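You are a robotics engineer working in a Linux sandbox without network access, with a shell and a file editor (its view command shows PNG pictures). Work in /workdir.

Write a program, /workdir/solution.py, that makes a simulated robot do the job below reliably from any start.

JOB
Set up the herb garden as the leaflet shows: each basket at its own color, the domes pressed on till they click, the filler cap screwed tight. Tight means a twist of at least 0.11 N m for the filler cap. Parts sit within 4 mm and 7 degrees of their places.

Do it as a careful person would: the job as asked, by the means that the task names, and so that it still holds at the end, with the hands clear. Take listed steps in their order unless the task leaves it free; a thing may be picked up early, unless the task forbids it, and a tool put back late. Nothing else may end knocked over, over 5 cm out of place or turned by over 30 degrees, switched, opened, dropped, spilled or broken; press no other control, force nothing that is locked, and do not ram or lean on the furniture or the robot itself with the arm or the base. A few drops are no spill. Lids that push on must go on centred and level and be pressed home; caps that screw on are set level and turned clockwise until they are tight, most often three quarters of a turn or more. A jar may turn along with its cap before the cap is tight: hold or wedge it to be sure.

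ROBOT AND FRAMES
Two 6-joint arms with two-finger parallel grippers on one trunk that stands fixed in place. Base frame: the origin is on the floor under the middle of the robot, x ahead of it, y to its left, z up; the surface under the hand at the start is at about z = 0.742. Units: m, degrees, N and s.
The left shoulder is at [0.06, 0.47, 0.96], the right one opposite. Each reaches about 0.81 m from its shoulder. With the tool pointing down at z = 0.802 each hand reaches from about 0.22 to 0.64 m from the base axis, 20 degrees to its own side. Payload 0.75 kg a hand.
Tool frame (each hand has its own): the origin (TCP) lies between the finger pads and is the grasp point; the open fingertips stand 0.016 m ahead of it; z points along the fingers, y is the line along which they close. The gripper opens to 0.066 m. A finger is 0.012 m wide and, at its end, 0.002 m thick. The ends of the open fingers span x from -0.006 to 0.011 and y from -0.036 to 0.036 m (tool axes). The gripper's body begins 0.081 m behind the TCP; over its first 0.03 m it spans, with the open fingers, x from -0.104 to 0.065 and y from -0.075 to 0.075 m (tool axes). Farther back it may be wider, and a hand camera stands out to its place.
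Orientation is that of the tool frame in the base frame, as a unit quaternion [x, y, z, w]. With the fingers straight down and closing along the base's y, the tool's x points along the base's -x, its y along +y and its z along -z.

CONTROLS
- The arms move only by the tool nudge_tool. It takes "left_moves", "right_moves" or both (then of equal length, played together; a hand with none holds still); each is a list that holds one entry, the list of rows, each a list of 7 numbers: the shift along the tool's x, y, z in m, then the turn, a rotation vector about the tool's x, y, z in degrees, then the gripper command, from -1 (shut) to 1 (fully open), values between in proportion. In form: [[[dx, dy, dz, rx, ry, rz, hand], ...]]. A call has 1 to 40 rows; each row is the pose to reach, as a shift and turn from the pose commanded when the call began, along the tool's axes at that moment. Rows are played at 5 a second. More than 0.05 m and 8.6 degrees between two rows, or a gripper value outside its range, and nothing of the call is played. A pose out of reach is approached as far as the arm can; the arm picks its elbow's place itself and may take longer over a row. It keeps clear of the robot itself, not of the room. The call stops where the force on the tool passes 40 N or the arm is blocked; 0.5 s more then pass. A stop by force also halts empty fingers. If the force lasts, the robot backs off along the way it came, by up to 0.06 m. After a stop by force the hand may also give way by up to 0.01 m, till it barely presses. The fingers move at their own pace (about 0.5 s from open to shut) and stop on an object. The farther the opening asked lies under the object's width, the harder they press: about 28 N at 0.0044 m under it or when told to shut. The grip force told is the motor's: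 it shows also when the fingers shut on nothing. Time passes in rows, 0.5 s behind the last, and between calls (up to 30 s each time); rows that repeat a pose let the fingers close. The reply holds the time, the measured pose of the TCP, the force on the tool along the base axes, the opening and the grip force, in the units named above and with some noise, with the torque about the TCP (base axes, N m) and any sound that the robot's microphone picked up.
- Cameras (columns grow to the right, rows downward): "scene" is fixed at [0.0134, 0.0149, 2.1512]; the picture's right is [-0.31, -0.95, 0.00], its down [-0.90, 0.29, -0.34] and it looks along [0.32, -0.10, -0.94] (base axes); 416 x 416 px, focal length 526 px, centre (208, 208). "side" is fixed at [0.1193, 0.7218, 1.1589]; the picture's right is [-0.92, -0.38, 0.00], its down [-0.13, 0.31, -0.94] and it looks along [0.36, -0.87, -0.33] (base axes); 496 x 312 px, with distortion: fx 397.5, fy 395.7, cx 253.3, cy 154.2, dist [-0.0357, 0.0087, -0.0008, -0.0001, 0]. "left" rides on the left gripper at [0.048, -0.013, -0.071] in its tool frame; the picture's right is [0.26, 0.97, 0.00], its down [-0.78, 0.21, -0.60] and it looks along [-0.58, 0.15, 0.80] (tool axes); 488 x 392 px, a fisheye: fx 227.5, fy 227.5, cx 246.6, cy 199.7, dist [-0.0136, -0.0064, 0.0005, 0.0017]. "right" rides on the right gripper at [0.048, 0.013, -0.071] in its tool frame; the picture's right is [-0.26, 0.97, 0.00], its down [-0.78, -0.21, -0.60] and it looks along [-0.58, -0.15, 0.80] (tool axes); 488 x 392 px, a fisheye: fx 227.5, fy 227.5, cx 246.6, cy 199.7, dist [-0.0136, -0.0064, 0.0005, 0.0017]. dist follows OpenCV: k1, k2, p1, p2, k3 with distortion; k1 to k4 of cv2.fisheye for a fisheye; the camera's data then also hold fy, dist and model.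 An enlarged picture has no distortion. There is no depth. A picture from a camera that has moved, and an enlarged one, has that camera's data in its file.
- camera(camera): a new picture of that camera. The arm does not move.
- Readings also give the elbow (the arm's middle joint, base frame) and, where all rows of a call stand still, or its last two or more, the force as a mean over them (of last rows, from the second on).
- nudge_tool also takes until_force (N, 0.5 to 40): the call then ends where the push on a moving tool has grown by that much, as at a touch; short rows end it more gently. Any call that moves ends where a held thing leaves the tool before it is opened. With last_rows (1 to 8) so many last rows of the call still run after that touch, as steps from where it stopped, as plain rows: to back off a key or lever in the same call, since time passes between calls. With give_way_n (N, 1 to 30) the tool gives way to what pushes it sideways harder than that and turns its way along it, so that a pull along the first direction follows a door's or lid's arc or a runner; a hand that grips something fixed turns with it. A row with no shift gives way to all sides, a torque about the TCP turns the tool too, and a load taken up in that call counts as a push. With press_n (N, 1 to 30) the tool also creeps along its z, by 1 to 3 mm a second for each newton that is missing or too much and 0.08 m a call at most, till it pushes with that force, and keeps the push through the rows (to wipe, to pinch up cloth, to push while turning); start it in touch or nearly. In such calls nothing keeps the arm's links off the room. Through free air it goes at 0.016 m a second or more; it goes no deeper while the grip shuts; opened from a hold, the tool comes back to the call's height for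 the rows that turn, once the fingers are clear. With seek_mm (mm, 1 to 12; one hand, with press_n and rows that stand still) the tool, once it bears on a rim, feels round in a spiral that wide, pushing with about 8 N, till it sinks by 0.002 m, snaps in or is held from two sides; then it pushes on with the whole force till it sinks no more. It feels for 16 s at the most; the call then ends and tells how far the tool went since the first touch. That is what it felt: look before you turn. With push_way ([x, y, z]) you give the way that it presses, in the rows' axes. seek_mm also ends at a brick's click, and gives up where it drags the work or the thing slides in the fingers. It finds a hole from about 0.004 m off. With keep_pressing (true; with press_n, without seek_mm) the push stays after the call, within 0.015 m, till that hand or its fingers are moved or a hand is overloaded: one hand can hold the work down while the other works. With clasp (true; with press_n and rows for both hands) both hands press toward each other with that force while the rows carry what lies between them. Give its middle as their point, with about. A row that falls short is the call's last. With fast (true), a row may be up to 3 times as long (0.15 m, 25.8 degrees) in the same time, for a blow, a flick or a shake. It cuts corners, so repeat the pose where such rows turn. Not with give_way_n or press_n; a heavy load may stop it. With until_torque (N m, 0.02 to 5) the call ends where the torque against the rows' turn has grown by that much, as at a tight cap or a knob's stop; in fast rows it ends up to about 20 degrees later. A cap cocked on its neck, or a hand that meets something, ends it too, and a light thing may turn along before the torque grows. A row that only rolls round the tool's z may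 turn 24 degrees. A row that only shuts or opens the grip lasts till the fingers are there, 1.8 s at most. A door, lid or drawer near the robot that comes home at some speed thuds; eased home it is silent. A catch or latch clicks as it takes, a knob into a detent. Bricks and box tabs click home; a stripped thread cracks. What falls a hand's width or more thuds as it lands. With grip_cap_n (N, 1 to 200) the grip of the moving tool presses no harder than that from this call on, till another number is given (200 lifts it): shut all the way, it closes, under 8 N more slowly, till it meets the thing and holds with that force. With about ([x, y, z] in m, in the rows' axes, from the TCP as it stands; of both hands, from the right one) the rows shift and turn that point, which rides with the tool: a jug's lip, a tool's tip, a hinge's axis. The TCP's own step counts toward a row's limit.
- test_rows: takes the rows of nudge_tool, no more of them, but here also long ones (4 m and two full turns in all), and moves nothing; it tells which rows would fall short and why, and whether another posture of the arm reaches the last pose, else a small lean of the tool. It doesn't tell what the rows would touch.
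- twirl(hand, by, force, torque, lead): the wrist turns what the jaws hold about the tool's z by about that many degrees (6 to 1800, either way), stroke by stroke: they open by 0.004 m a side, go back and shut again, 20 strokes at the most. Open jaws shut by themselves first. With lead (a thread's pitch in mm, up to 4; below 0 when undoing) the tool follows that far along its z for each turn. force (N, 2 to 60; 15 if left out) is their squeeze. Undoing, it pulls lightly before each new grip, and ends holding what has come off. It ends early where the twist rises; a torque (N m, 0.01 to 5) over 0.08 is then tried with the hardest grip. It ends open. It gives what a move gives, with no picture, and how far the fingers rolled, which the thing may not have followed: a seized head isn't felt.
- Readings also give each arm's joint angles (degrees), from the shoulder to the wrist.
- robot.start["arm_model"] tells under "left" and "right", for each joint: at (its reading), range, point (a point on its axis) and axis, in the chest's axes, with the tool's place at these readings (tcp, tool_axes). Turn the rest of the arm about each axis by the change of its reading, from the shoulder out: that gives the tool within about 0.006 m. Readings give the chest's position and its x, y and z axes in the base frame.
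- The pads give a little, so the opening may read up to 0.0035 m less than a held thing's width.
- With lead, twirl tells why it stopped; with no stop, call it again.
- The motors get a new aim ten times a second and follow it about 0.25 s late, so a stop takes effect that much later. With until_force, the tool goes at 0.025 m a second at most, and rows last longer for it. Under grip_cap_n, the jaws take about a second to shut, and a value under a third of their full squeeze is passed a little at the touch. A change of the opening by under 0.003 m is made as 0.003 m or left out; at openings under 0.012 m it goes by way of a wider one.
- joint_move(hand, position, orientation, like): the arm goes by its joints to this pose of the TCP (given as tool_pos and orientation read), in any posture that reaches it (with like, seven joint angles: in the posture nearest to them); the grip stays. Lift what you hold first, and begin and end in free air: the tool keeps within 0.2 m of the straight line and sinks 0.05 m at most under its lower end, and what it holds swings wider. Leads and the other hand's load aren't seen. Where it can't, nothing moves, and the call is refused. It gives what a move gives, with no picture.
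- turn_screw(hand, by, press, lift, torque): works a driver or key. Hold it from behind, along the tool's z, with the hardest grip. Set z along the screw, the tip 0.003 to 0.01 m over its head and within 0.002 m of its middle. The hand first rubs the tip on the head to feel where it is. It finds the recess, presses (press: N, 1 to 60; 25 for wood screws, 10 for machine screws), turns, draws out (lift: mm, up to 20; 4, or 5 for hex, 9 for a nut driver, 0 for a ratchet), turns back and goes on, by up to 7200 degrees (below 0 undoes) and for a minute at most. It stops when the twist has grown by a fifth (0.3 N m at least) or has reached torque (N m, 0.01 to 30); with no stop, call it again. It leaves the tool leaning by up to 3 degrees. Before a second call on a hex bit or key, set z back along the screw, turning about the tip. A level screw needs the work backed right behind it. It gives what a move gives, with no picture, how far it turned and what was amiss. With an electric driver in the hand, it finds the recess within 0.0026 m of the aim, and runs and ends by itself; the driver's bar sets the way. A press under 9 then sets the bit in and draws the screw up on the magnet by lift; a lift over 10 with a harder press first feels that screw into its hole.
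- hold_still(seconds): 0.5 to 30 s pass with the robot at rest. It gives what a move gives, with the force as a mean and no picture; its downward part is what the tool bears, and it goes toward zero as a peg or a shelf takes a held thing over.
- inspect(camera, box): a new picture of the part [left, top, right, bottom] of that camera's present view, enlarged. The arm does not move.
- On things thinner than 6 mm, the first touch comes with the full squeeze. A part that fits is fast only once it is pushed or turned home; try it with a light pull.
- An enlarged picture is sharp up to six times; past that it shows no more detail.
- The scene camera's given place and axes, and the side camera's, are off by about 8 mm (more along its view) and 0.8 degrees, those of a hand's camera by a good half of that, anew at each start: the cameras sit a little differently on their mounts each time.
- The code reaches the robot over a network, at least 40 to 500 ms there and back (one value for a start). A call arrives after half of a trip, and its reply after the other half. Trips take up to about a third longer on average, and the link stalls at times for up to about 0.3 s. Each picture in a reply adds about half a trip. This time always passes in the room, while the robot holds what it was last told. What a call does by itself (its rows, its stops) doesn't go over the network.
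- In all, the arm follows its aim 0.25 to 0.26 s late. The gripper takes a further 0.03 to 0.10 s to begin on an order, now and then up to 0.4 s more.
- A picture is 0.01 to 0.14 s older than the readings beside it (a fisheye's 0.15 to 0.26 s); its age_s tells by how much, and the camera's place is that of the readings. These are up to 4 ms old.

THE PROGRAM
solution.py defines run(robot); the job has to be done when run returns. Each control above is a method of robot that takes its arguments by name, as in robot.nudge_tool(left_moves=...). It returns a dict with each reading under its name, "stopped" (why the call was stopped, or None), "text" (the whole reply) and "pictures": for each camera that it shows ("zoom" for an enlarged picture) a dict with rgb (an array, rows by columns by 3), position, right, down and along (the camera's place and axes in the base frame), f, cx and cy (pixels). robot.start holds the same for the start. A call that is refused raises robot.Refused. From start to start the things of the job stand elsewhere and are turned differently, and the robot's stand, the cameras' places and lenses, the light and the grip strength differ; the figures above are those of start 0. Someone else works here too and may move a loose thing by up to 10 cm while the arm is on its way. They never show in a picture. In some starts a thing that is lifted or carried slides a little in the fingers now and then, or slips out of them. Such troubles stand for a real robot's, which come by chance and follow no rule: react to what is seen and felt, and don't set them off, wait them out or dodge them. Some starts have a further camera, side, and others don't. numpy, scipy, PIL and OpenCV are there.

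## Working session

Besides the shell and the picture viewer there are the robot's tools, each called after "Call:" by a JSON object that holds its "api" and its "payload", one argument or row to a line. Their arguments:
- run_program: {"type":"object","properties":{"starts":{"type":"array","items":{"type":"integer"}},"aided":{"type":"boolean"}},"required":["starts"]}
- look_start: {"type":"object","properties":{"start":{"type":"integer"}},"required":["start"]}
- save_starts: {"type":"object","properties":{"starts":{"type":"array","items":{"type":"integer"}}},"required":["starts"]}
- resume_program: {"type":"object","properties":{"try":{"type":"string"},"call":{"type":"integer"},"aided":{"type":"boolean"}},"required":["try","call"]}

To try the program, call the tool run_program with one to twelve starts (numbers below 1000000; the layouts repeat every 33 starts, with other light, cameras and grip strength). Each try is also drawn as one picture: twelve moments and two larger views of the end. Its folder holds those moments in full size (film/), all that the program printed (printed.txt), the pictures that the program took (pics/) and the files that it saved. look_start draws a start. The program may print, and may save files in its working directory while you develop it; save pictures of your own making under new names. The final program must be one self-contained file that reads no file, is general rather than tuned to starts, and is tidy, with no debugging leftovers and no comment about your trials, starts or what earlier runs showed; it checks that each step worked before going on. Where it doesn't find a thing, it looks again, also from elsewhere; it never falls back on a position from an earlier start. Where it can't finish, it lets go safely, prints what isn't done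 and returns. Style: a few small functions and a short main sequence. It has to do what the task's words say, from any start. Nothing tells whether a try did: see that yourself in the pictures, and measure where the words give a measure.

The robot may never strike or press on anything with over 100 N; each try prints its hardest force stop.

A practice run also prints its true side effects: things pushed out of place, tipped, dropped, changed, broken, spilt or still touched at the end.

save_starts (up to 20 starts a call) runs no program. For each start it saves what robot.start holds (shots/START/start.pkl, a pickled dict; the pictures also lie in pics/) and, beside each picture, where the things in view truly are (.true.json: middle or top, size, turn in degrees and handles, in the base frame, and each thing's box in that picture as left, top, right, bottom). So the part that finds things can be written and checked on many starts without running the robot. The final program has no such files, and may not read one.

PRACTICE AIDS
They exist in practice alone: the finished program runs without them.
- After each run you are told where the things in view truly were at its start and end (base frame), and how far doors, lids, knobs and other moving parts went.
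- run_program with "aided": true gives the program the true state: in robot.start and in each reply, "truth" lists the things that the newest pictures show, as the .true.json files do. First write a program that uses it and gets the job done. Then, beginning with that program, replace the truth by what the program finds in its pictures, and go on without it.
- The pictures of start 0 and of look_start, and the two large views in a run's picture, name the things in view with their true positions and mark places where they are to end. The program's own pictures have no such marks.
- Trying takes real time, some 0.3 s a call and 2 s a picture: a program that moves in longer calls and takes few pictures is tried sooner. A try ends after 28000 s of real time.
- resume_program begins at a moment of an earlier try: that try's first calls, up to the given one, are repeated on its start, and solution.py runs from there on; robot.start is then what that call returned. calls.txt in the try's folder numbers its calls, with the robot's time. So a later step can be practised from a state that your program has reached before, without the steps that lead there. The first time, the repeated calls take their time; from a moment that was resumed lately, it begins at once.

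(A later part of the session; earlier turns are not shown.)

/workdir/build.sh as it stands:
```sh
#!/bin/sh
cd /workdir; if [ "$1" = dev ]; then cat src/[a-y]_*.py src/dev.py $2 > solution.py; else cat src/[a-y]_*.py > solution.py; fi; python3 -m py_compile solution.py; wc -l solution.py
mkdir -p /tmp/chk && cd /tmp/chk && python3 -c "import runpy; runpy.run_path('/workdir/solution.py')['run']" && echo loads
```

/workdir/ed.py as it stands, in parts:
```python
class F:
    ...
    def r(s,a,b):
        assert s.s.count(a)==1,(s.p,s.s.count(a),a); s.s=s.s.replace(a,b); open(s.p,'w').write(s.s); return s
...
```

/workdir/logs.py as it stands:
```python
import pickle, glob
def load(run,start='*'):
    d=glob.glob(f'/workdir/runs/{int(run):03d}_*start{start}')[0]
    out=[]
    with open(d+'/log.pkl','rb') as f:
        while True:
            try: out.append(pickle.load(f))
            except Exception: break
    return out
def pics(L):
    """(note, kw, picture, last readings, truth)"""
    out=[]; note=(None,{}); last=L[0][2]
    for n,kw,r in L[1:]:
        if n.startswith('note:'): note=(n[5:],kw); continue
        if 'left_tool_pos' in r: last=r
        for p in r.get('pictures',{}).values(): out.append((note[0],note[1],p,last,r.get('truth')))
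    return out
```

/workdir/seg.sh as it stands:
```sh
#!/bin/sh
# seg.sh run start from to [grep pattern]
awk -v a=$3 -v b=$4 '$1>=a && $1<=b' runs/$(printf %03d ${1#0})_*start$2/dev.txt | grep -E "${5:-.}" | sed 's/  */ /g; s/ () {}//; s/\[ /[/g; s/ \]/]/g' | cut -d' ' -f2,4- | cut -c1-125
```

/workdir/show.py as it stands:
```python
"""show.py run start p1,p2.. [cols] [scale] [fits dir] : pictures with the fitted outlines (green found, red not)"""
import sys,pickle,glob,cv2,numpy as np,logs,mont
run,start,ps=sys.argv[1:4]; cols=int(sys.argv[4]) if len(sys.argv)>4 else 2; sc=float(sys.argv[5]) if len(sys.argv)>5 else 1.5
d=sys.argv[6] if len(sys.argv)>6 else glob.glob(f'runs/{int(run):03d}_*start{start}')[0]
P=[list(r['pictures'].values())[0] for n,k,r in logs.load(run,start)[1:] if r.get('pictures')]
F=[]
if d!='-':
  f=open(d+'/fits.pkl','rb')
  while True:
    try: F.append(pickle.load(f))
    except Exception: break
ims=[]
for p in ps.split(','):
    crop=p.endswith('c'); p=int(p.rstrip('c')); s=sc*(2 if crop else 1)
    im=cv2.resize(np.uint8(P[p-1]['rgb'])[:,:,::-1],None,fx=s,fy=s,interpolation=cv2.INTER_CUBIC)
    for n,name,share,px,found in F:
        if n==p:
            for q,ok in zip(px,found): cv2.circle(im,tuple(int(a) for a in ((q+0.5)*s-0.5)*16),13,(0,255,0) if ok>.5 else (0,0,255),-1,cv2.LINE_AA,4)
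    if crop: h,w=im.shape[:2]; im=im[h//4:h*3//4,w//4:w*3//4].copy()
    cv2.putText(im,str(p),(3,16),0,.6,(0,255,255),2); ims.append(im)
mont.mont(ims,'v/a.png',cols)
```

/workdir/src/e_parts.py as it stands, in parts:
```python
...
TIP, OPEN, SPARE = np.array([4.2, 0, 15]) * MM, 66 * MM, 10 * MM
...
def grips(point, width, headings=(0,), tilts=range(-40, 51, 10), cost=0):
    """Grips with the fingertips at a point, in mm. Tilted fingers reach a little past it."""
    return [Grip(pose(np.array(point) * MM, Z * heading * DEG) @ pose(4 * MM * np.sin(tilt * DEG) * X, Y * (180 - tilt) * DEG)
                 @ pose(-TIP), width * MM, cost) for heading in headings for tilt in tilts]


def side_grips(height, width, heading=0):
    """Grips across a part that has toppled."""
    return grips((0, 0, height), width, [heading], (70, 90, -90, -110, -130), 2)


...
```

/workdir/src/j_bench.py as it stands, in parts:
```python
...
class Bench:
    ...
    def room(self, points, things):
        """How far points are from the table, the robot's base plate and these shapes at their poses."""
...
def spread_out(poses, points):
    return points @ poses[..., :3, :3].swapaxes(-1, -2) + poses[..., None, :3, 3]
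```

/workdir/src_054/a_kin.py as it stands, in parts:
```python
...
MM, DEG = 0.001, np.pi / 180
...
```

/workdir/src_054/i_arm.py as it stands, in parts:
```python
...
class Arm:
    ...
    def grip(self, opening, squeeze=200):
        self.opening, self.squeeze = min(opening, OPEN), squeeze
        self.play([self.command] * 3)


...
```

```bash
cd /workdir && cat src/b_shape.py src/dev.py
```

```text
# ---------------------------------------------------------------- shapes

class Solid:
    """Convex body, given by its corners in mm."""

    def __init__(self, corners):
        self.corners = np.asarray(corners, float) * MM
        self.planes = np.unique(ConvexHull(self.corners).equations.round(6), axis=0)
        self.middle = (self.corners.max(0) + self.corners.min(0)) / 2
        self.radius = np.linalg.norm(self.corners - self.middle, axis=1).max()

    def distance(self, points):
        return (points @ self.planes[:, :3].T + self.planes[:, 3]).max(-1)

    def hides(self, points, eye, margin):
        """Which points cannot be seen from the eye, with the body grown by the margin."""
        sight = self.middle - eye
        if sight @ sight - (unit(points - eye) @ sight).max(initial=0) ** 2 > (self.radius + margin) ** 2:
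            return False
        start = points @ self.planes[:, :3].T + self.planes[:, 3] - margin
        rate = (eye - points) @ self.planes[:, :3].T
        meet = -start / np.where(np.abs(rate) < 1e-12, 1e-12, rate)
        enter = np.where(rate < 0, meet, 0).max(1)
        leave = np.where(rate >= 0, meet, 1).min(1)
        return np.maximum(enter, 0) < np.minimum(leave, 1)


def box(x0, x1, y0, y1, z0, z1):
    return Solid([(x, y, z) for x in (x0, x1) for y in (y0, y1) for z in (z0, z1)])


def cone(*profile, at=(0, 0)):
    """A round body, from its radii and their heights in turn."""
    return Solid([(at[0] + r * np.cos(a), at[1] + r * np.sin(a), z)
                  for r, z in zip(profile[::2], profile[1::2]) for a in np.arange(16) * np.pi / 8])


def spokes(count):
    a = (np.arange(count) + 0.5) * 2 * np.pi / count
    return np.column_stack([np.cos(a), np.sin(a), 0 * a])


class Shape:
    """A part's bodies and the edges that it shows in a picture; sizes are given in mm.

    Each edge point has a tangent and an outward direction. Its step tells whether the picture
    gets darker (-1) or brighter (+1) outward, or 0 where that depends on the background; it is doubled
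    for an edge that shows only in some lights.
    """

    def __init__(self, *solids):
        self.solids, self.sides, self.shoulders = list(solids), [], []
        self.edges = np.zeros((0, 10))

    def add(self, points, tangents, outward, step):
        columns = [np.broadcast_to(c, (len(points), 3)) for c in (points * MM, tangents, outward)]
        self.edges = np.vstack([self.edges, np.column_stack(columns + [np.full(len(points), step)])])

    def line(self, a, b, count, outward=Z, step=0):
        a, b = np.array(a, float), np.array(b, float)
        self.add(a + (np.arange(count)[:, None] + 0.5) / count * (b - a), unit(b - a), outward, step)

    def frame(self, x0, x1, y0, y1, z, counts, step=0, gap=0):
        self.line((x0 + gap, y0, z), (x1 - gap, y0, z), counts[0], -Y, step)
        self.line((x0 + gap, y1, z), (x1 - gap, y1, z), counts[0], Y, step)
        self.line((x0, y0 + gap, z), (x0, y1 - gap, z), counts[1], -X, step)
        self.line((x1, y0 + gap, z), (x1, y1 - gap, z), counts[1], X, step)

    def circle(self, r, z, count, x=0, y=0, step=0):
        out = spokes(count)
        self.add(out * r + (x, y, z), np.cross(Z, out), out, step)

    def side(self, a, ra, b, rb, count):
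        """Outline of a round or tapered rod from a to b."""
        self.sides.append((np.array(a) * MM, ra * MM, np.array(b) * MM, rb * MM, count))

    def shoulder(self, radius, z, rounding, count):
        """Outline of the rounded upper edge of a round body."""
        self.shoulders.append((radius * MM, z * MM, rounding * MM, count))

    def block(self, x0, x1, y0, y1, z0, z1, r, counts):
        """A box whose edges are rounded by r; its outline is that of twelve rods."""
        low, high = np.array([x0, y0, z0]) + r, np.array([x1, y1, z1]) - r
        inner = [np.where(np.array(c), high, low) for c in np.ndindex(2, 2, 2)]
        self.solids.append(Solid([c + s * r * axis for c in inner for axis in np.eye(3) for s in (-1, 1)]))
        for a in inner:
            for axis in range(3):
                if a[axis] == low[axis] and counts[axis]:
                    self.side(a, r, np.where(np.arange(3) == axis, high, a), r, counts[axis])

    def corners(self):
        return np.vstack([solid.corners for solid in self.solids])

    @cached_property
    def dots(self):
        """Points along all edges of the bodies, to test for room."""
        dots = []
        for solid in self.solids:
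            hull = ConvexHull(solid.corners)
            for face, k in np.ndindex(hull.neighbors.shape):
                other = hull.neighbors[face, k]
                if other > face and hull.equations[face, :3] @ hull.equations[other, :3] < 0.9:
                    a, b = solid.corners[np.delete(hull.simplices[face], k)]
                    dots += list(np.linspace(a, b, int(np.linalg.norm(a - b) / 0.006) + 2))
        return np.unique(np.round(dots, 4), axis=0)

    def distance(self, points):
        corners = self.corners()
        gaps = np.maximum(corners.min(0) - points, points - corners.max(0)).max(-1)
        near = gaps < 0.03
        gaps[near] = np.min([solid.distance(points[near]) for solid in self.solids], 0)
        return gaps

    def seen_from(self, eye):
        """Rows of point, tangent, outward direction and step, for an eye in the part's frame."""
        rows = [self.edges]
        for a, ra, b, rb, count in self.sides:
            length = np.linalg.norm(b - a)
            axis = (b - a) / length
            height = (eye - a) @ axis
            toward = eye - a - height * axis
            cos = np.clip((ra + (rb - ra) * height / length) / max(np.linalg.norm(toward), 1e-9), -1, 1)
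            toward = unit(toward)
            across = np.sqrt(1 - cos * cos) * cross(axis, toward)
            share = (np.arange(count)[:, None] + 0.5) / count
            for out in (cos * toward + across, cos * toward - across):
                p, q = a + ra * out, b + rb * out
                row = np.zeros((count, 10))
                row[:, :3], row[:, 3:6], row[:, 6:9] = p + share * (q - p), unit(q - p), out
                rows.append(row)
        for radius, z, rounding, count in self.shoulders:
            out = spokes(count)
            ahead, up = out @ eye - radius, eye[2] - z
            rise = np.arctan2(up, ahead) - np.arccos(np.minimum(rounding / np.hypot(up, ahead), 1))
            normals = np.cos(rise)[:, None] * out + np.sin(rise)[:, None] * Z
            row = np.column_stack([radius * out + z * Z + rounding * normals, np.cross(Z, out), normals, 0 * rise])
            rows.append(row[(rise > 0) & (rise < np.pi / 2)])
        return np.vstack(rows)

    def hides(self, points, eye, margin):
        hidden = np.zeros(len(points), bool)
        for solid in self.solids:
            hidden |= solid.hides(points, eye, margin)
        return hidden


import pickle as _pickle, time as _time
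np.set_printoptions(precision=2, suppress=True, linewidth=220)
_LOG = open('dev.txt', 'w', buffering=1); _NOW = {'t': 0, 'n': 0, 'p': 0}
def log(*a): print('%4d %4.0f p%d' % (_NOW['n'], _NOW['t'], _NOW['p']), *a, file=_LOG)
class Recorder:
    """dev only: logs every call and reply"""
    def __init__(self, robot):
        self._r = robot; self.start = robot.start; self.Refused = robot.Refused
        self._f = open('log.pkl', 'wb')
        _pickle.dump(('start', {}, robot.start), self._f)
    def __getattr__(self, name):
        def call(**kw):
            r = getattr(self._r, name)(**kw)
            _NOW['n'] += 1; _NOW['t'] = r.get('t', _NOW['t']); _NOW['p'] += bool(r.get('pictures')); _NOW['r'] = r
            if r.get('truth'): _NOW['truth'] = r['truth']
            _pickle.dump((name, kw, r), self._f); self._f.flush()
            if not r.get('pictures'):
                for l in r['text'].split('\n'):
                    if l and not l.startswith(('t:', 'left_', 'right_', 'chest', 'left joints', 'right joints')): log('   TEXT', l)
            return r
        return call
_U6 = np.array([MM] * 3 + [DEG] * 3); _FITS = open('fits.pkl', 'wb')
def _wrap(owner, name, after):
    f = owner[name] if isinstance(owner, dict) else getattr(owner, name)
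    def g(*a, **k):
        r = f(*a, **k); after(r, *a, **k); return r
    owner.__setitem__(name, g) if isinstance(owner, dict) else setattr(owner, name, g)
_accept = Bench.accept
def _acc(bench, r, *a):
    name = getattr(r.frame, 'name', '-')
    if r.count:
        log('   fit', r.view.camera.name, name, '%.2f' % r.share, r.count, 'm %.2f' % r.merit, (twist(inv(r.frame.T) @ r.view.T @ r.T) / _U6).round(1))
        _pickle.dump((r.view.number, name, r.share, r.pixels, r.found), _FITS); _FITS.flush()
    return _accept(bench, r, *a)
Bench.accept = _acc
_wrap(View, '__init__', lambda r, v, *a: setattr(v, 'number', _NOW['p']))
_wrap(Arm, 'line', lambda r, arm, T, *a, **k: log('   line', arm.name, 'miss', (arm.tool.T - T)[:3, 3] / MM, rotvec(arm.tool.T @ inv(T)) / DEG, 'F', _NOW['r'][arm.name + '_wrist_force'], 'w %.1f' % (arm.width / MM), k.get('push', a)))
_wrap(globals(), 'travel', lambda r, b, arm, T: log('   travel', arm.name, T[:3, 3], 'miss', (arm.tool.T - T)[:3, 3] / MM, 'q', (arm.joints.read / DEG).round()))
_wrap(globals(), 'plan', lambda r, b, part, goal: log('PLAN', part.name, part.T[:2, 3], r[0].name, 'tilt %.0f' % (np.arctan2(-(part.T @ r[2])[2, 0], -(part.T @ r[2])[2, 2]) / DEG), 'width', r[1].width, 'stop', None if r[3] is None else r[3][:2, 3]))
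_wrap(globals(), 'bring', lambda r, b, arm, seat: _NOW.update(seat=seat))
_wrap(globals(), 'lower', lambda r, b, arm, P, *a: log(' LOWER %.0f' % ((apply(P[-1], arm.load.kind.feet) - apply(_NOW['seat'].T, arm.load.kind.feet))[:, 2].mean() / MM), 'beside %.1f above %.1f' % (r[0] / MM, misfit(arm.load, _NOW['seat'].T)[1] / MM), (twist(inv(_NOW['seat'].T) @ arm.load.T) / _U6).round(1), a))
_wrap(globals(), 'install', lambda r, b, part, seat: r and log('PLACED', part.name, (twist(inv(seat.T) @ part.T) / _U6).round(1)))
_wrap(Trouble, '__init__', lambda r, t, *a: log('TROUBLE', *a))
_wrap(Arm, 'follow', lambda r, arm, *a, **k: k.get('push') == 4 and log('   twist %.2f F' % arm.torque, _NOW['r'][arm.name + '_wrist_force'], 'z %.1f w %.1f' % (arm.tool.T[2, 3] / MM, arm.width / MM)))
_wrap(globals(), 'stroke', lambda r, arm, cap, *a: log(' STROKE', np.int32(r), (twist(cap.local) / _U6).round(1)))
_wrap(globals(), 'sink', lambda r, b, arm, seat: log(' FALL %.1f' % (r / MM), 'room %.1f' % (b.hand_room(arm.tool.T, arm.width, [(seat.holder.kind.shape, seat.holder.T)]) / MM)))
_wrap(globals(), 'label_colours', lambda r, b: log('LABELS', r))
_wrap(globals(), 'find_again', lambda r, b, part, *a: log('FOUND', part.name, getattr(part.parent, 'name', 'table'), part.middle, part.T[2, :3]))
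_wrap(Arm, 'grip', lambda r, arm, *a: log('   grip', a, 'w %.1f' % (arm.width / MM), _NOW['r'][arm.name + '_grasp_force']))
def _state(r, b, *a):
    for arm in b.arms: log('ARM', arm.name, arm.joints.zero / DEG, np.sqrt(np.diag(b.belief.cov)[arm.joints.slot]) / DEG, twist(inv(arm.foot) @ arm.shoulder.T) / _U6)
    log('table', twist(b.table.T) / _U6, 'missing', [p.name for p in b.parts if not p.parent])
    _pickle.dump([(p.name, p.T if p.parent else None) for p in b.parts], open('found.pkl', 'wb'))
_wrap(globals(), 'look_around', _state)
_OBS = open('obs.pkl', 'wb'); _ob = Bench.observe
def _observe(b, view, part):
    d = dict(p=view.number, part=b.parts.index(part), name=part.name, cam=view.camera.name, held=any(a.load is part for a in b.arms), doubt=b.doubt(view, part), jolt=part.jolt(), guess=inv(view.T) @ part.T,
             width=([round(a.width / MM) for a in b.arms if a.camera is view.camera] + [66])[0], local=view.camera.local.copy())
    ok = _ob(b, view, part); d.update(ok=ok, poses=[np.float32(inv(view.T) @ p.T) if p.located else None for p in b.parts], camT=view.T); _pickle.dump(d, _OBS); _OBS.flush(); return ok
Bench.observe = _observe
import copy as _copy
_STATES = open('states.pkl', 'wb')
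def _save(b):
    F = b.belief.frames; plain = lambda o: {k: _copy.deepcopy(v) for k, v in vars(o).items() if isinstance(v, (np.ndarray, float, int))}
    _pickle.dump((_NOW['n'], dict(frames=[(F.index(f.parent) if f.parent else None, plain(f)) for f in F], cov=b.belief.cov,
                 arms=[plain(a) for a in b.arms], top=np.packbits(b.top), clutter=np.packbits(b.clutter))), _STATES); _STATES.flush()
def _first(folder):
    try: return _pickle.load(open(folder + '/log.pkl', 'rb'))[2]
    except OSError: return _pickle.load(open('/workdir/shots/%s/start.pkl' % folder.split('start')[1], 'rb'))
def _load(robot, folder, call):
    start = robot.start; robot.start = _first(folder)
    b = Bench(robot); F = b.belief.frames; f = open(folder + '/states.pkl', 'rb'); n = -1
    while n != call: n, s = _pickle.load(f)
    for fr, (p, d) in zip(F, s['frames']): vars(fr).update(d); fr.parent = None if p is None else F[p]
    for a, d in zip(b.arms, s['arms']): vars(a).update({k: v for k, v in d.items() if k == 'command' or np.shape(v) == np.shape(getattr(a, k, None))})
    b.belief.cov = s['cov']; b.top = np.unpackbits(s['top']).reshape(b.top.shape)
    b.clutter = np.unpackbits(s.get('clutter', 0 * s['top'])).reshape(b.top.shape) > 0
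    return b
_attempt0 = attempt
def attempt(work, bench, *a):
    _save(bench); log('STEP', a[0].name); return _attempt0(work, bench, *a)
_run = run
def run(robot):
    t = _time.process_time()
    try: _run(Recorder(robot))
    finally: log('END cpu %.0f' % (_time.process_time() - t))
```

```bash
cd /workdir && python3 shw.py 3 1 056:143:51,52,79,80,99,100
```

```text
(no output)
```

View /workdir/v/a.png

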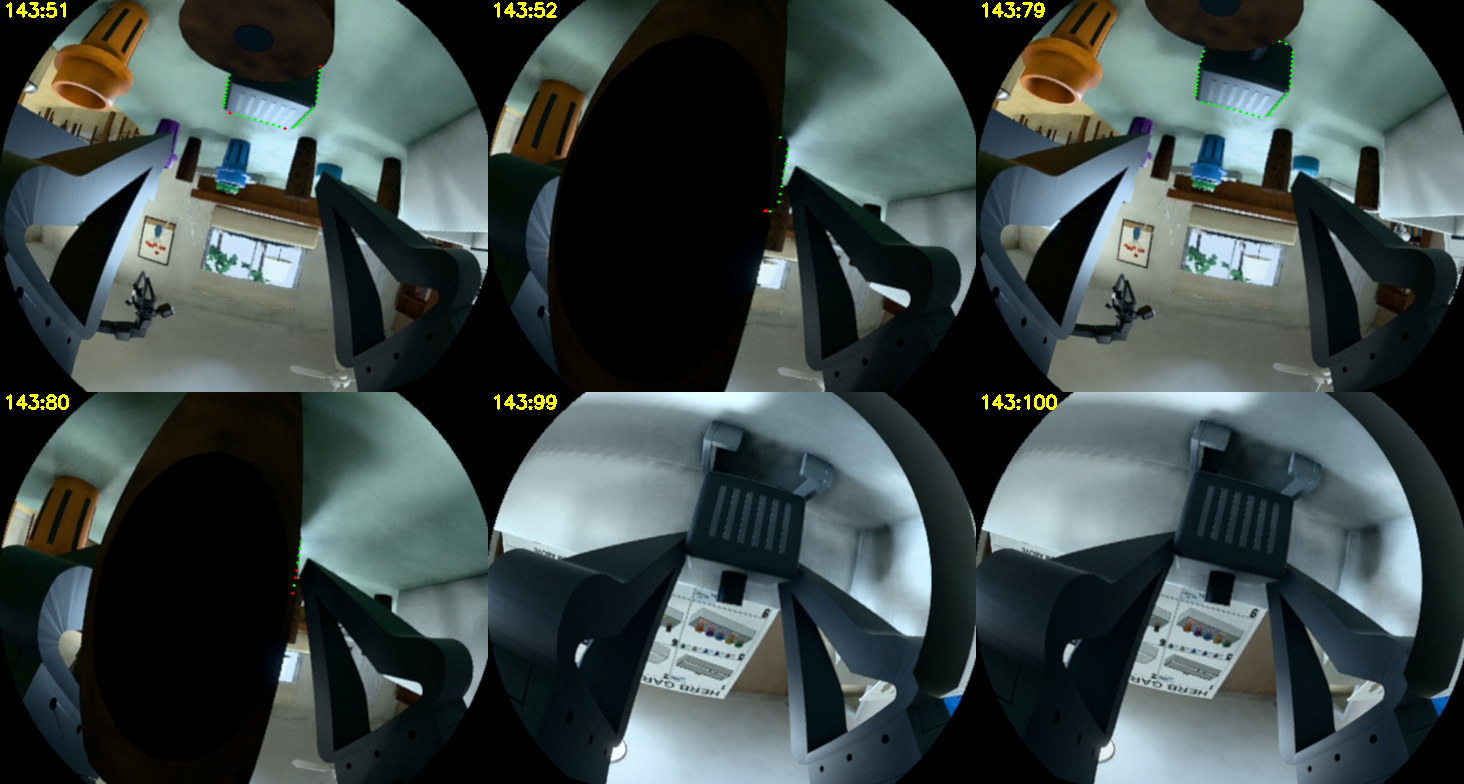

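```bash
cd /workdir && ./seg.sh 056 143 152 200 '.' | cut -c1-170 | head -70; cat st.py
```

```text
152 p91 fit scene pump 0.89 78 m 1.10 [0.5 -0.2 0.1 -0. -2.3 -0.]
153 p91 travel left [0.34 0.07 0.85] miss [2.52 -0.97 -0.64] q [-53. 49. 55. -5. 97. 6.]
154 p92 fit left pump 0.72 81 m 1.06 [-0.9 -0.3 -0.7 -0. -2.2 -0.]
154 p92 FOUND pump table [0.39 0. 0.75] [-0. 1. 0.]
154 p92 PLAN pump [0.39 -0.02] left tilt -40 width 0.04 stop None
155 p92 travel left [0.39 0.02 0.8] miss [0.03 1.03 0.92] q [-42. 40. 90. -62. 37. -82.]
156 p93 fit left pump 0.92 84 m 1.25 [-0.7 0. 0.7 -0. 0.6 0.]
157 p93 line left miss [1.35 1.76 0.08] [0.24 -0.12 0.19] F [1.2, -1.3, 2.7] w 49.9 ()
158 p93 line left miss [-2.25 2.05 -0.23] [0.01 0.31 -0.02] F [-5.1, 4.2, 4.3] w 49.9 0
159 p94 fit left pump 0.94 83 m 1.35 [0.6 0.6 -0.5 -0.1 -0.1 -0.]
160 p94 line left miss [-0.81 2.05 -1.16] [0.11 -0.02 0.13] F [-3.7, 3.7, 3.7] w 49.9 0
161 p95 fit left pump 0.97 83 m 1.38 [0.1 0.3 -0. 0.1 -0.1 -0.]
162 p95 line left miss [-1.6 0.93 -0.89] [0.06 -0.08 0.21] F [-2.3, 2.1, 1.3] w 49.9 0
163 p96 fit left pump 0.96 83 m 1.33 [0.3 0.4 -0.2 -0. -0. 0.]
164 p96 grip (0, 28) w 39.1 23.8
166 p97 fit left pump 0.96 79 m 1.55 [2.5 0.7 -0.7 0.7 0.1 -0.4]
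167 p97 travel left [0.54 0.19 0.81] miss [-3.15 -0.8 -1.59] q [-41. 41. 94. 73. 41. -111.]
168 p98 fit left pump 0.98 81 m 1.50 [-0.2 0.5 -0.1 0.5 -0.1 0.6]
168 p98 fit left tank 0.83 47 m 1.12 [-1. 0.6 0.2 -0.1 0. -0.]
169 p98 line left miss [-0.05 2.16 -0.41] [0.23 0.2 0.19] F [1.3, -1.3, 1.2] w 39.1 (None,)
171 p100 TROUBLE it does not show in the hand
174 p100 travel left [0.36 0.3 0.8] miss [-2.73 -0.16 -0.43] q [-54. 24. 136. 81. 50. -148.]
175 p101 fit left pump 0.97 81 m 1.57 [-0. -0.1 0. -0.1 0.2 0.2]
175 p101 fit left tank 0.58 74 m 0.40 [0.2 -0. 0.3 0.1 0. -0.1]
176 p101 line left miss [1.26 1.08 1.53] [0.19 -0.27 -0.27] F [-3.9, 3.5, 9.2] w 39.1 0
177 p101 grip (0.049100000000000005,) w 49.2 0.0
179 p102 fit left tank 0.60 75 m 0.61 [-0. 0. 0. 0. 0.1 -0.1]
179 p102 fit left pump 0.85 74 m 1.53 [-0.1 -0.8 1.9 -0.5 0. -0.5]
182 p102 travel left [0.21 0.58 1.08] miss [2.63 2.5 0.48] q [38. -32. 115. -5. 98. 7.]
182 p102 END cpu 140
"""state(run,start,call) -> bench as saved at that call"""
from mock import *
import logs
def state(run,start,call):
    d=glob.glob(f'/workdir/runs/{int(run):03d}_*start{start}')[0]
    class R:
        class Refused(Exception): pass
        start=pickle.load(open(d+'/log.pkl','rb'))[2] if os.path.exists(d+'/log.pkl') else pickle.load(open('/workdir/shots/%s/start.pkl'%d.split('start')[1],'rb'))
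    if 'scene' not in R.start['pictures']: R.start=pickle.load(open('/workdir/shots/%s/start.pkl'%d.split('start')[1],'rb'))
    b=Bench(R); F=b.belief.frames; f=open(d+'/states.pkl','rb'); n=-1
    while n<call: n,s=pickle.load(f)
    for fr,(p,dd) in zip(F,s['frames']): vars(fr).update(dd); fr.parent=None if p is None else F[p]
    for a,dd in zip(b.arms,s['arms']): vars(a).update({k:v for k,v in dd.items() if k=='command' or np.shape(v)==np.shape(getattr(a,k,None))})
    b.belief.cov=s['cov']; b.top=np.unpackbits(s['top']).reshape(b.top.shape); b.clutter=np.unpackbits(s['clutter']).reshape(b.top.shape)>0
    return b
```

```bash
cd /workdir && cp -r src src_056 && cat ed.py mockall.sh && python3 - <<'E'
from ed import *
F('e_parts').r("""TIP, OPEN, SPARE = np.array([4.2, 0, 15]) * MM, 66 * MM, 10 * MM
""","""TIP, OPEN, SPARE = np.array([4.2, 0, 15]) * MM, 66 * MM, 10 * MM
SIGHT = np.linspace((0.048, 0, -0.071), TIP, 30)[:22]  # from the hand's camera toward the fingertips
""")
F('e_parts').r("fallen=side_grips(8, 33))","fallen=side_grips(8, 33) + grips((0, 0, 8), 33, tilts=(-155, 180, 155), cost=2))")
F('k_plan').r("""            costs[:, i] += grip.cost + part.tried.count(grip)
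""","""            costs[:, i, able] += 10 * (bench.room(spread_out(tools[i, able], SIGHT), things).min(1) < 0)
            costs[:, i] += grip.cost + part.tried.count(grip) ** 2
""")
E
./build.sh dev; cat mock.py | head -80; tail -5 mock_all.txt | cut -c1-250
```

```text
class F:
    def __init__(s,name): s.p='/workdir/src/'+name+'.py'; s.s=open(s.p).read()
    def r(s,a,b):
        assert s.s.count(a)==1,(s.p,s.s.count(a),a); s.s=s.s.replace(a,b); open(s.p,'w').write(s.s); return s
    def between(s,a,b,new):
        i=s.s.index(a); j=s.s.index(b,i) if b else len(s.s); s.s=s.s[:i]+new+s.s[j:]; open(s.p,'w').write(s.s); return s
cd /workdir; L=${@:-$(seq 0 32) 67 68 69 70 71 2035 63 2044}; echo $L | tr ' ' '\n' | xargs -P2 -n4 sh -c 'python3 mock.py "$@" 2>&1 | uniq | tr "\n" " " | sed "s/ calls [0-9]* pics [0-9]* cpu \([0-9]*\) / \1\n/g"' _ | cut -c1-330 > v/m.txt; cat v/m.txt
2220 solution.py
loads
"""kinematic mock: ideal arms, faked perception"""
import os; os.environ["OPENBLAS_NUM_THREADS"]="1"; os.environ["OMP_NUM_THREADS"]="1"
import glob, sys, pickle, lay as LAY, time, traceback
for _f in sorted(glob.glob('/workdir/src/[a-y]_*.py')): exec(compile(open(_f).read(),_f,'exec'))
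np.set_printoptions(precision=2,suppress=True,linewidth=220)
def truth_poses(things):
    out={}
    for t in things:
        n=t['name']; key={'herb garden tank':'tank','garden pump':'pump','herb garden deck':'deck','peat sponge':'sponge','lamp post':'post','grow lamp':'lamp','filler cap':'filler cap'}.get(n,n.replace(' pod',''))
        T=pose((*t['centre'][:2],t['foot_top_z'][0]),Z*t['yaw']*DEG)
        if key=='tank': T=T@pose((0,-.0125,0))
        if key=='post': T=T@POST.rests[0]
        out.setdefault(key,[]).append(T)
    return out
class Mock:
    class Refused(Exception): pass
    def __init__(self,i):
        self.start=pickle.load(open(f'/workdir/shots/{i}/start.pkl','rb')); s=self.start; self.t=0; self.n=0; self.p=0
        self.cmd={a:pose(s[a+'_tool_pos'],Rotation.from_quat(s[a+'_orientation']).as_matrix()) for a in ('left','right')}
        self.mount={a:inv(self.cmd[a])@View(s['pictures'][a],None).given for a in self.cmd}
        self.foot={a:pose((.06,y,.96)) for a,y in (('left',.47),('right',-.47))}
        self.q={a:joints_for(inv(self.foot[a])@self.cmd[a]) for a in self.cmd}; self.w={a:.066 for a in self.cmd}; self.stop_w={a:0 for a in self.cmd}
    def T(self,a): return self.foot[a]@chain(self.q[a])[6]
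    def go(self,a,T):
        c=joints_for(inv(self.foot[a])@T); assert np.isfinite(c).all(),'command out of reach'
        g=weight(chain(c)); mid=c-LAG[:,0]-LAG[:,1]*g; band=LAG[:,2]+LAG[:,3]*abs(g)
        self.q[a]=np.clip(self.q[a],mid-band,mid+band); self.cmd[a]=T
    def reply(self):
        r={'stopped':None,'text':'','t':self.t}; self.n+=1
        for a in self.cmd:
            T=self.T(a); r.update({a+'_tool_pos':T[:3,3].round(4).tolist(),a+'_orientation':Rotation.from_matrix(T[:3,:3]).as_quat().round(3).tolist(),a+'_grip_width':max(self.w[a],self.stop_w[a]),a+'_wrist_force':[0,0,0],a+'_torque':[0,0,0],a+'_joint angles':[0]*7})
        return r
    def nudge_tool(self,**k):
        for a in self.cmd:
            if a+'_moves' in k:
                S=self.cmd[a]; last=pose(); assert len(k[a+'_moves'][0])<=40
                for row in k[a+'_moves'][0]:
                    D=pose(row[:3],np.radians(row[3:6])); d=twist(inv(last)@D); last=D
                    if np.linalg.norm(d[:3])>.05 or np.linalg.norm(d[3:])>8.6*DEG or abs(row[6])>1: raise self.Refused(str(d))
                    self.go(a,S@D); self.w[a]=.033*(row[6]+1); self.t+=.2
        self.t+=.8; return self.reply()
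    def joint_move(self,hand,position,orientation,like): self.go(hand,pose(position,Rotation.from_quat(orientation).as_matrix())); return self.reply()
    def camera(self,camera):
        p=dict(self.start['pictures'][camera]); self.p+=1; self.t+=.4
        if camera in self.cmd:
            C=self.T(camera)@self.mount[camera]; p.update(position=C[:3,3],right=C[:3,0],down=C[:3,1],along=C[:3,2])
        return {'pictures':{camera:p},'text':''}
    def inspect(self,camera,box): return {'pictures':{'zoom':self.camera(camera)['pictures'][camera]},'text':''}
if __name__=='__main__':
    exec(open('/workdir/mock_patch.py').read())
    for arg in sys.argv[1:]:
        i,*d=map(int,arg.split(':')); LAYOUT=i%33; R=Mock(i); t0=time.time(); TR=truth_poses(LAY.things(LAYOUT))
        SHIFT=pose(np.r_[(truth_poses(LAY.things(i))['tank'][0]-TR['tank'][0])[:2,3]+np.array(d or (0,0))*MM,0])
        try: run(R)
        except Exception: traceback.print_exc(limit=-3)
        print('layout',arg,'t %.0f calls %d pics %d cpu %.0f'%(R.t,R.n,R.p,time.time()-t0))
STROKE R-0 x210|dome: no grip reaches both the part and its place layout 2044 t 901 31
STROKE R-10 x210|layout 70 t 1016 51
STROKE R-10 x210|layout 71 t 1004 44
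STROKE R10 x210|layout 2035 t 1090 50
deck L-40 STOP0.81|STROKE R30 x90|layout 63 t 1156 42
```

```bash
cd /workdir && cp v/m.txt v/m_old.txt; timeout 570 sh mockall.sh 0 1 2 3 4 5 6 7 8 9 10 11 12 13 14 15 > v/m_new.txt; cut -c1-200 v/m_new.txt; echo; head -16 mock_all.txt | cut -c1-200
```

```text
STROKE R10 x210|layout 4 t 1031 39
STROKE R10 x210|layout 5 t 1044 41
STROKE R-10 x210|layout 6 t 1037 46
STROKE R10 x210|layout 7 t 988 28
STROKE R-10 x210|layout 0 t 1080 33
STROKE R-0 x210|layout 1 t 1069 48
deck L0 STOP0.80|STROKE R10 x210|layout 2 t 1067 50
FETCH sponge|STROKE L10 x210|layout 3 t 1073 44
put deck l room 11.3 strain 8.3 q[67 31 72]|STROKE L20 x120|put post r room 31.0 strain 9.7 q[69 35 76]|layout 8 t 1117 42
FETCH dome|take pump r room 21.7 strain 6.4 q[66 33 81]|STROKE R-10 x210|layout 9 t 1026 29
STROKE R-10 x210|put post r room -2.3 strain 0.8 q[ 31 103  47]|layout 10 t 1017 44
STROKE L40 x60|layout 11 t 1200 41
STROKE R-10 x210|layout 12 t 1052 46
STROKE R-10 x210|layout 13 t 1054 48
STROKE R20 x150|layout 14 t 1055 44
FETCH sponge|STROKE R30 x90|layout 15 t 1093 38

STROKE R10 x210|layout 4 t 1038 43
STROKE R10 x210|layout 5 t 1043 46
STROKE R-10 x210|layout 6 t 1037 52
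STROKE R10 x210|layout 7 t 986 33
STROKE R-10 x210|layout 0 t 1078 35
STROKE R0 x210|layout 1 t 1040 53
deck L0 STOP0.80|STROKE R10 x210|layout 2 t 1079 55
FETCH sponge|STROKE L10 x210|layout 3 t 1073 49
STROKE L20 x120|layout 8 t 1118 48
FETCH dome|STROKE R-10 x210|layout 9 t 1034 31
STROKE R-10 x210|layout 10 t 1016 48
STROKE L40 x60|layout 11 t 1196 43
STROKE R-10 x210|layout 12 t 1051 48
STROKE R-10 x210|layout 13 t 1055 51
STROKE R20 x150|layout 14 t 1055 50
FETCH sponge|STROKE R30 x90|layout 15 t 1093 41
```

```bash
cd /workdir && grep -E 'layout (8|9|10) ' v/m_old.txt | cut -c1-200; mv src src_new && cp -r src_056 src && sh mockall.sh 8 9 10 1; rm -r src && mv src_new src
```

```text
put pump r room -0.6 strain 2.2 q[62 43 67]|put deck l room 11.3 strain 8.3 q[67 31 72]|STROKE L20 x120|put post r room 31.0 strain 9.4 q[69 35 76]|layout 8 t 1119 43
FETCH dome|take pump r room 21.7 strain 6.4 q[66 33 81]|STROKE R-10 x210|layout 9 t 1022 29
STROKE R-10 x210|put post r room -2.3 strain 0.8 q[ 31 103  47]|layout 10 t 1017 46
STROKE R-0 x210|layout 1 t 1069 52
```

```bash
cd /workdir && ./build.sh dev
```

```text
2220 solution.py
loads
```

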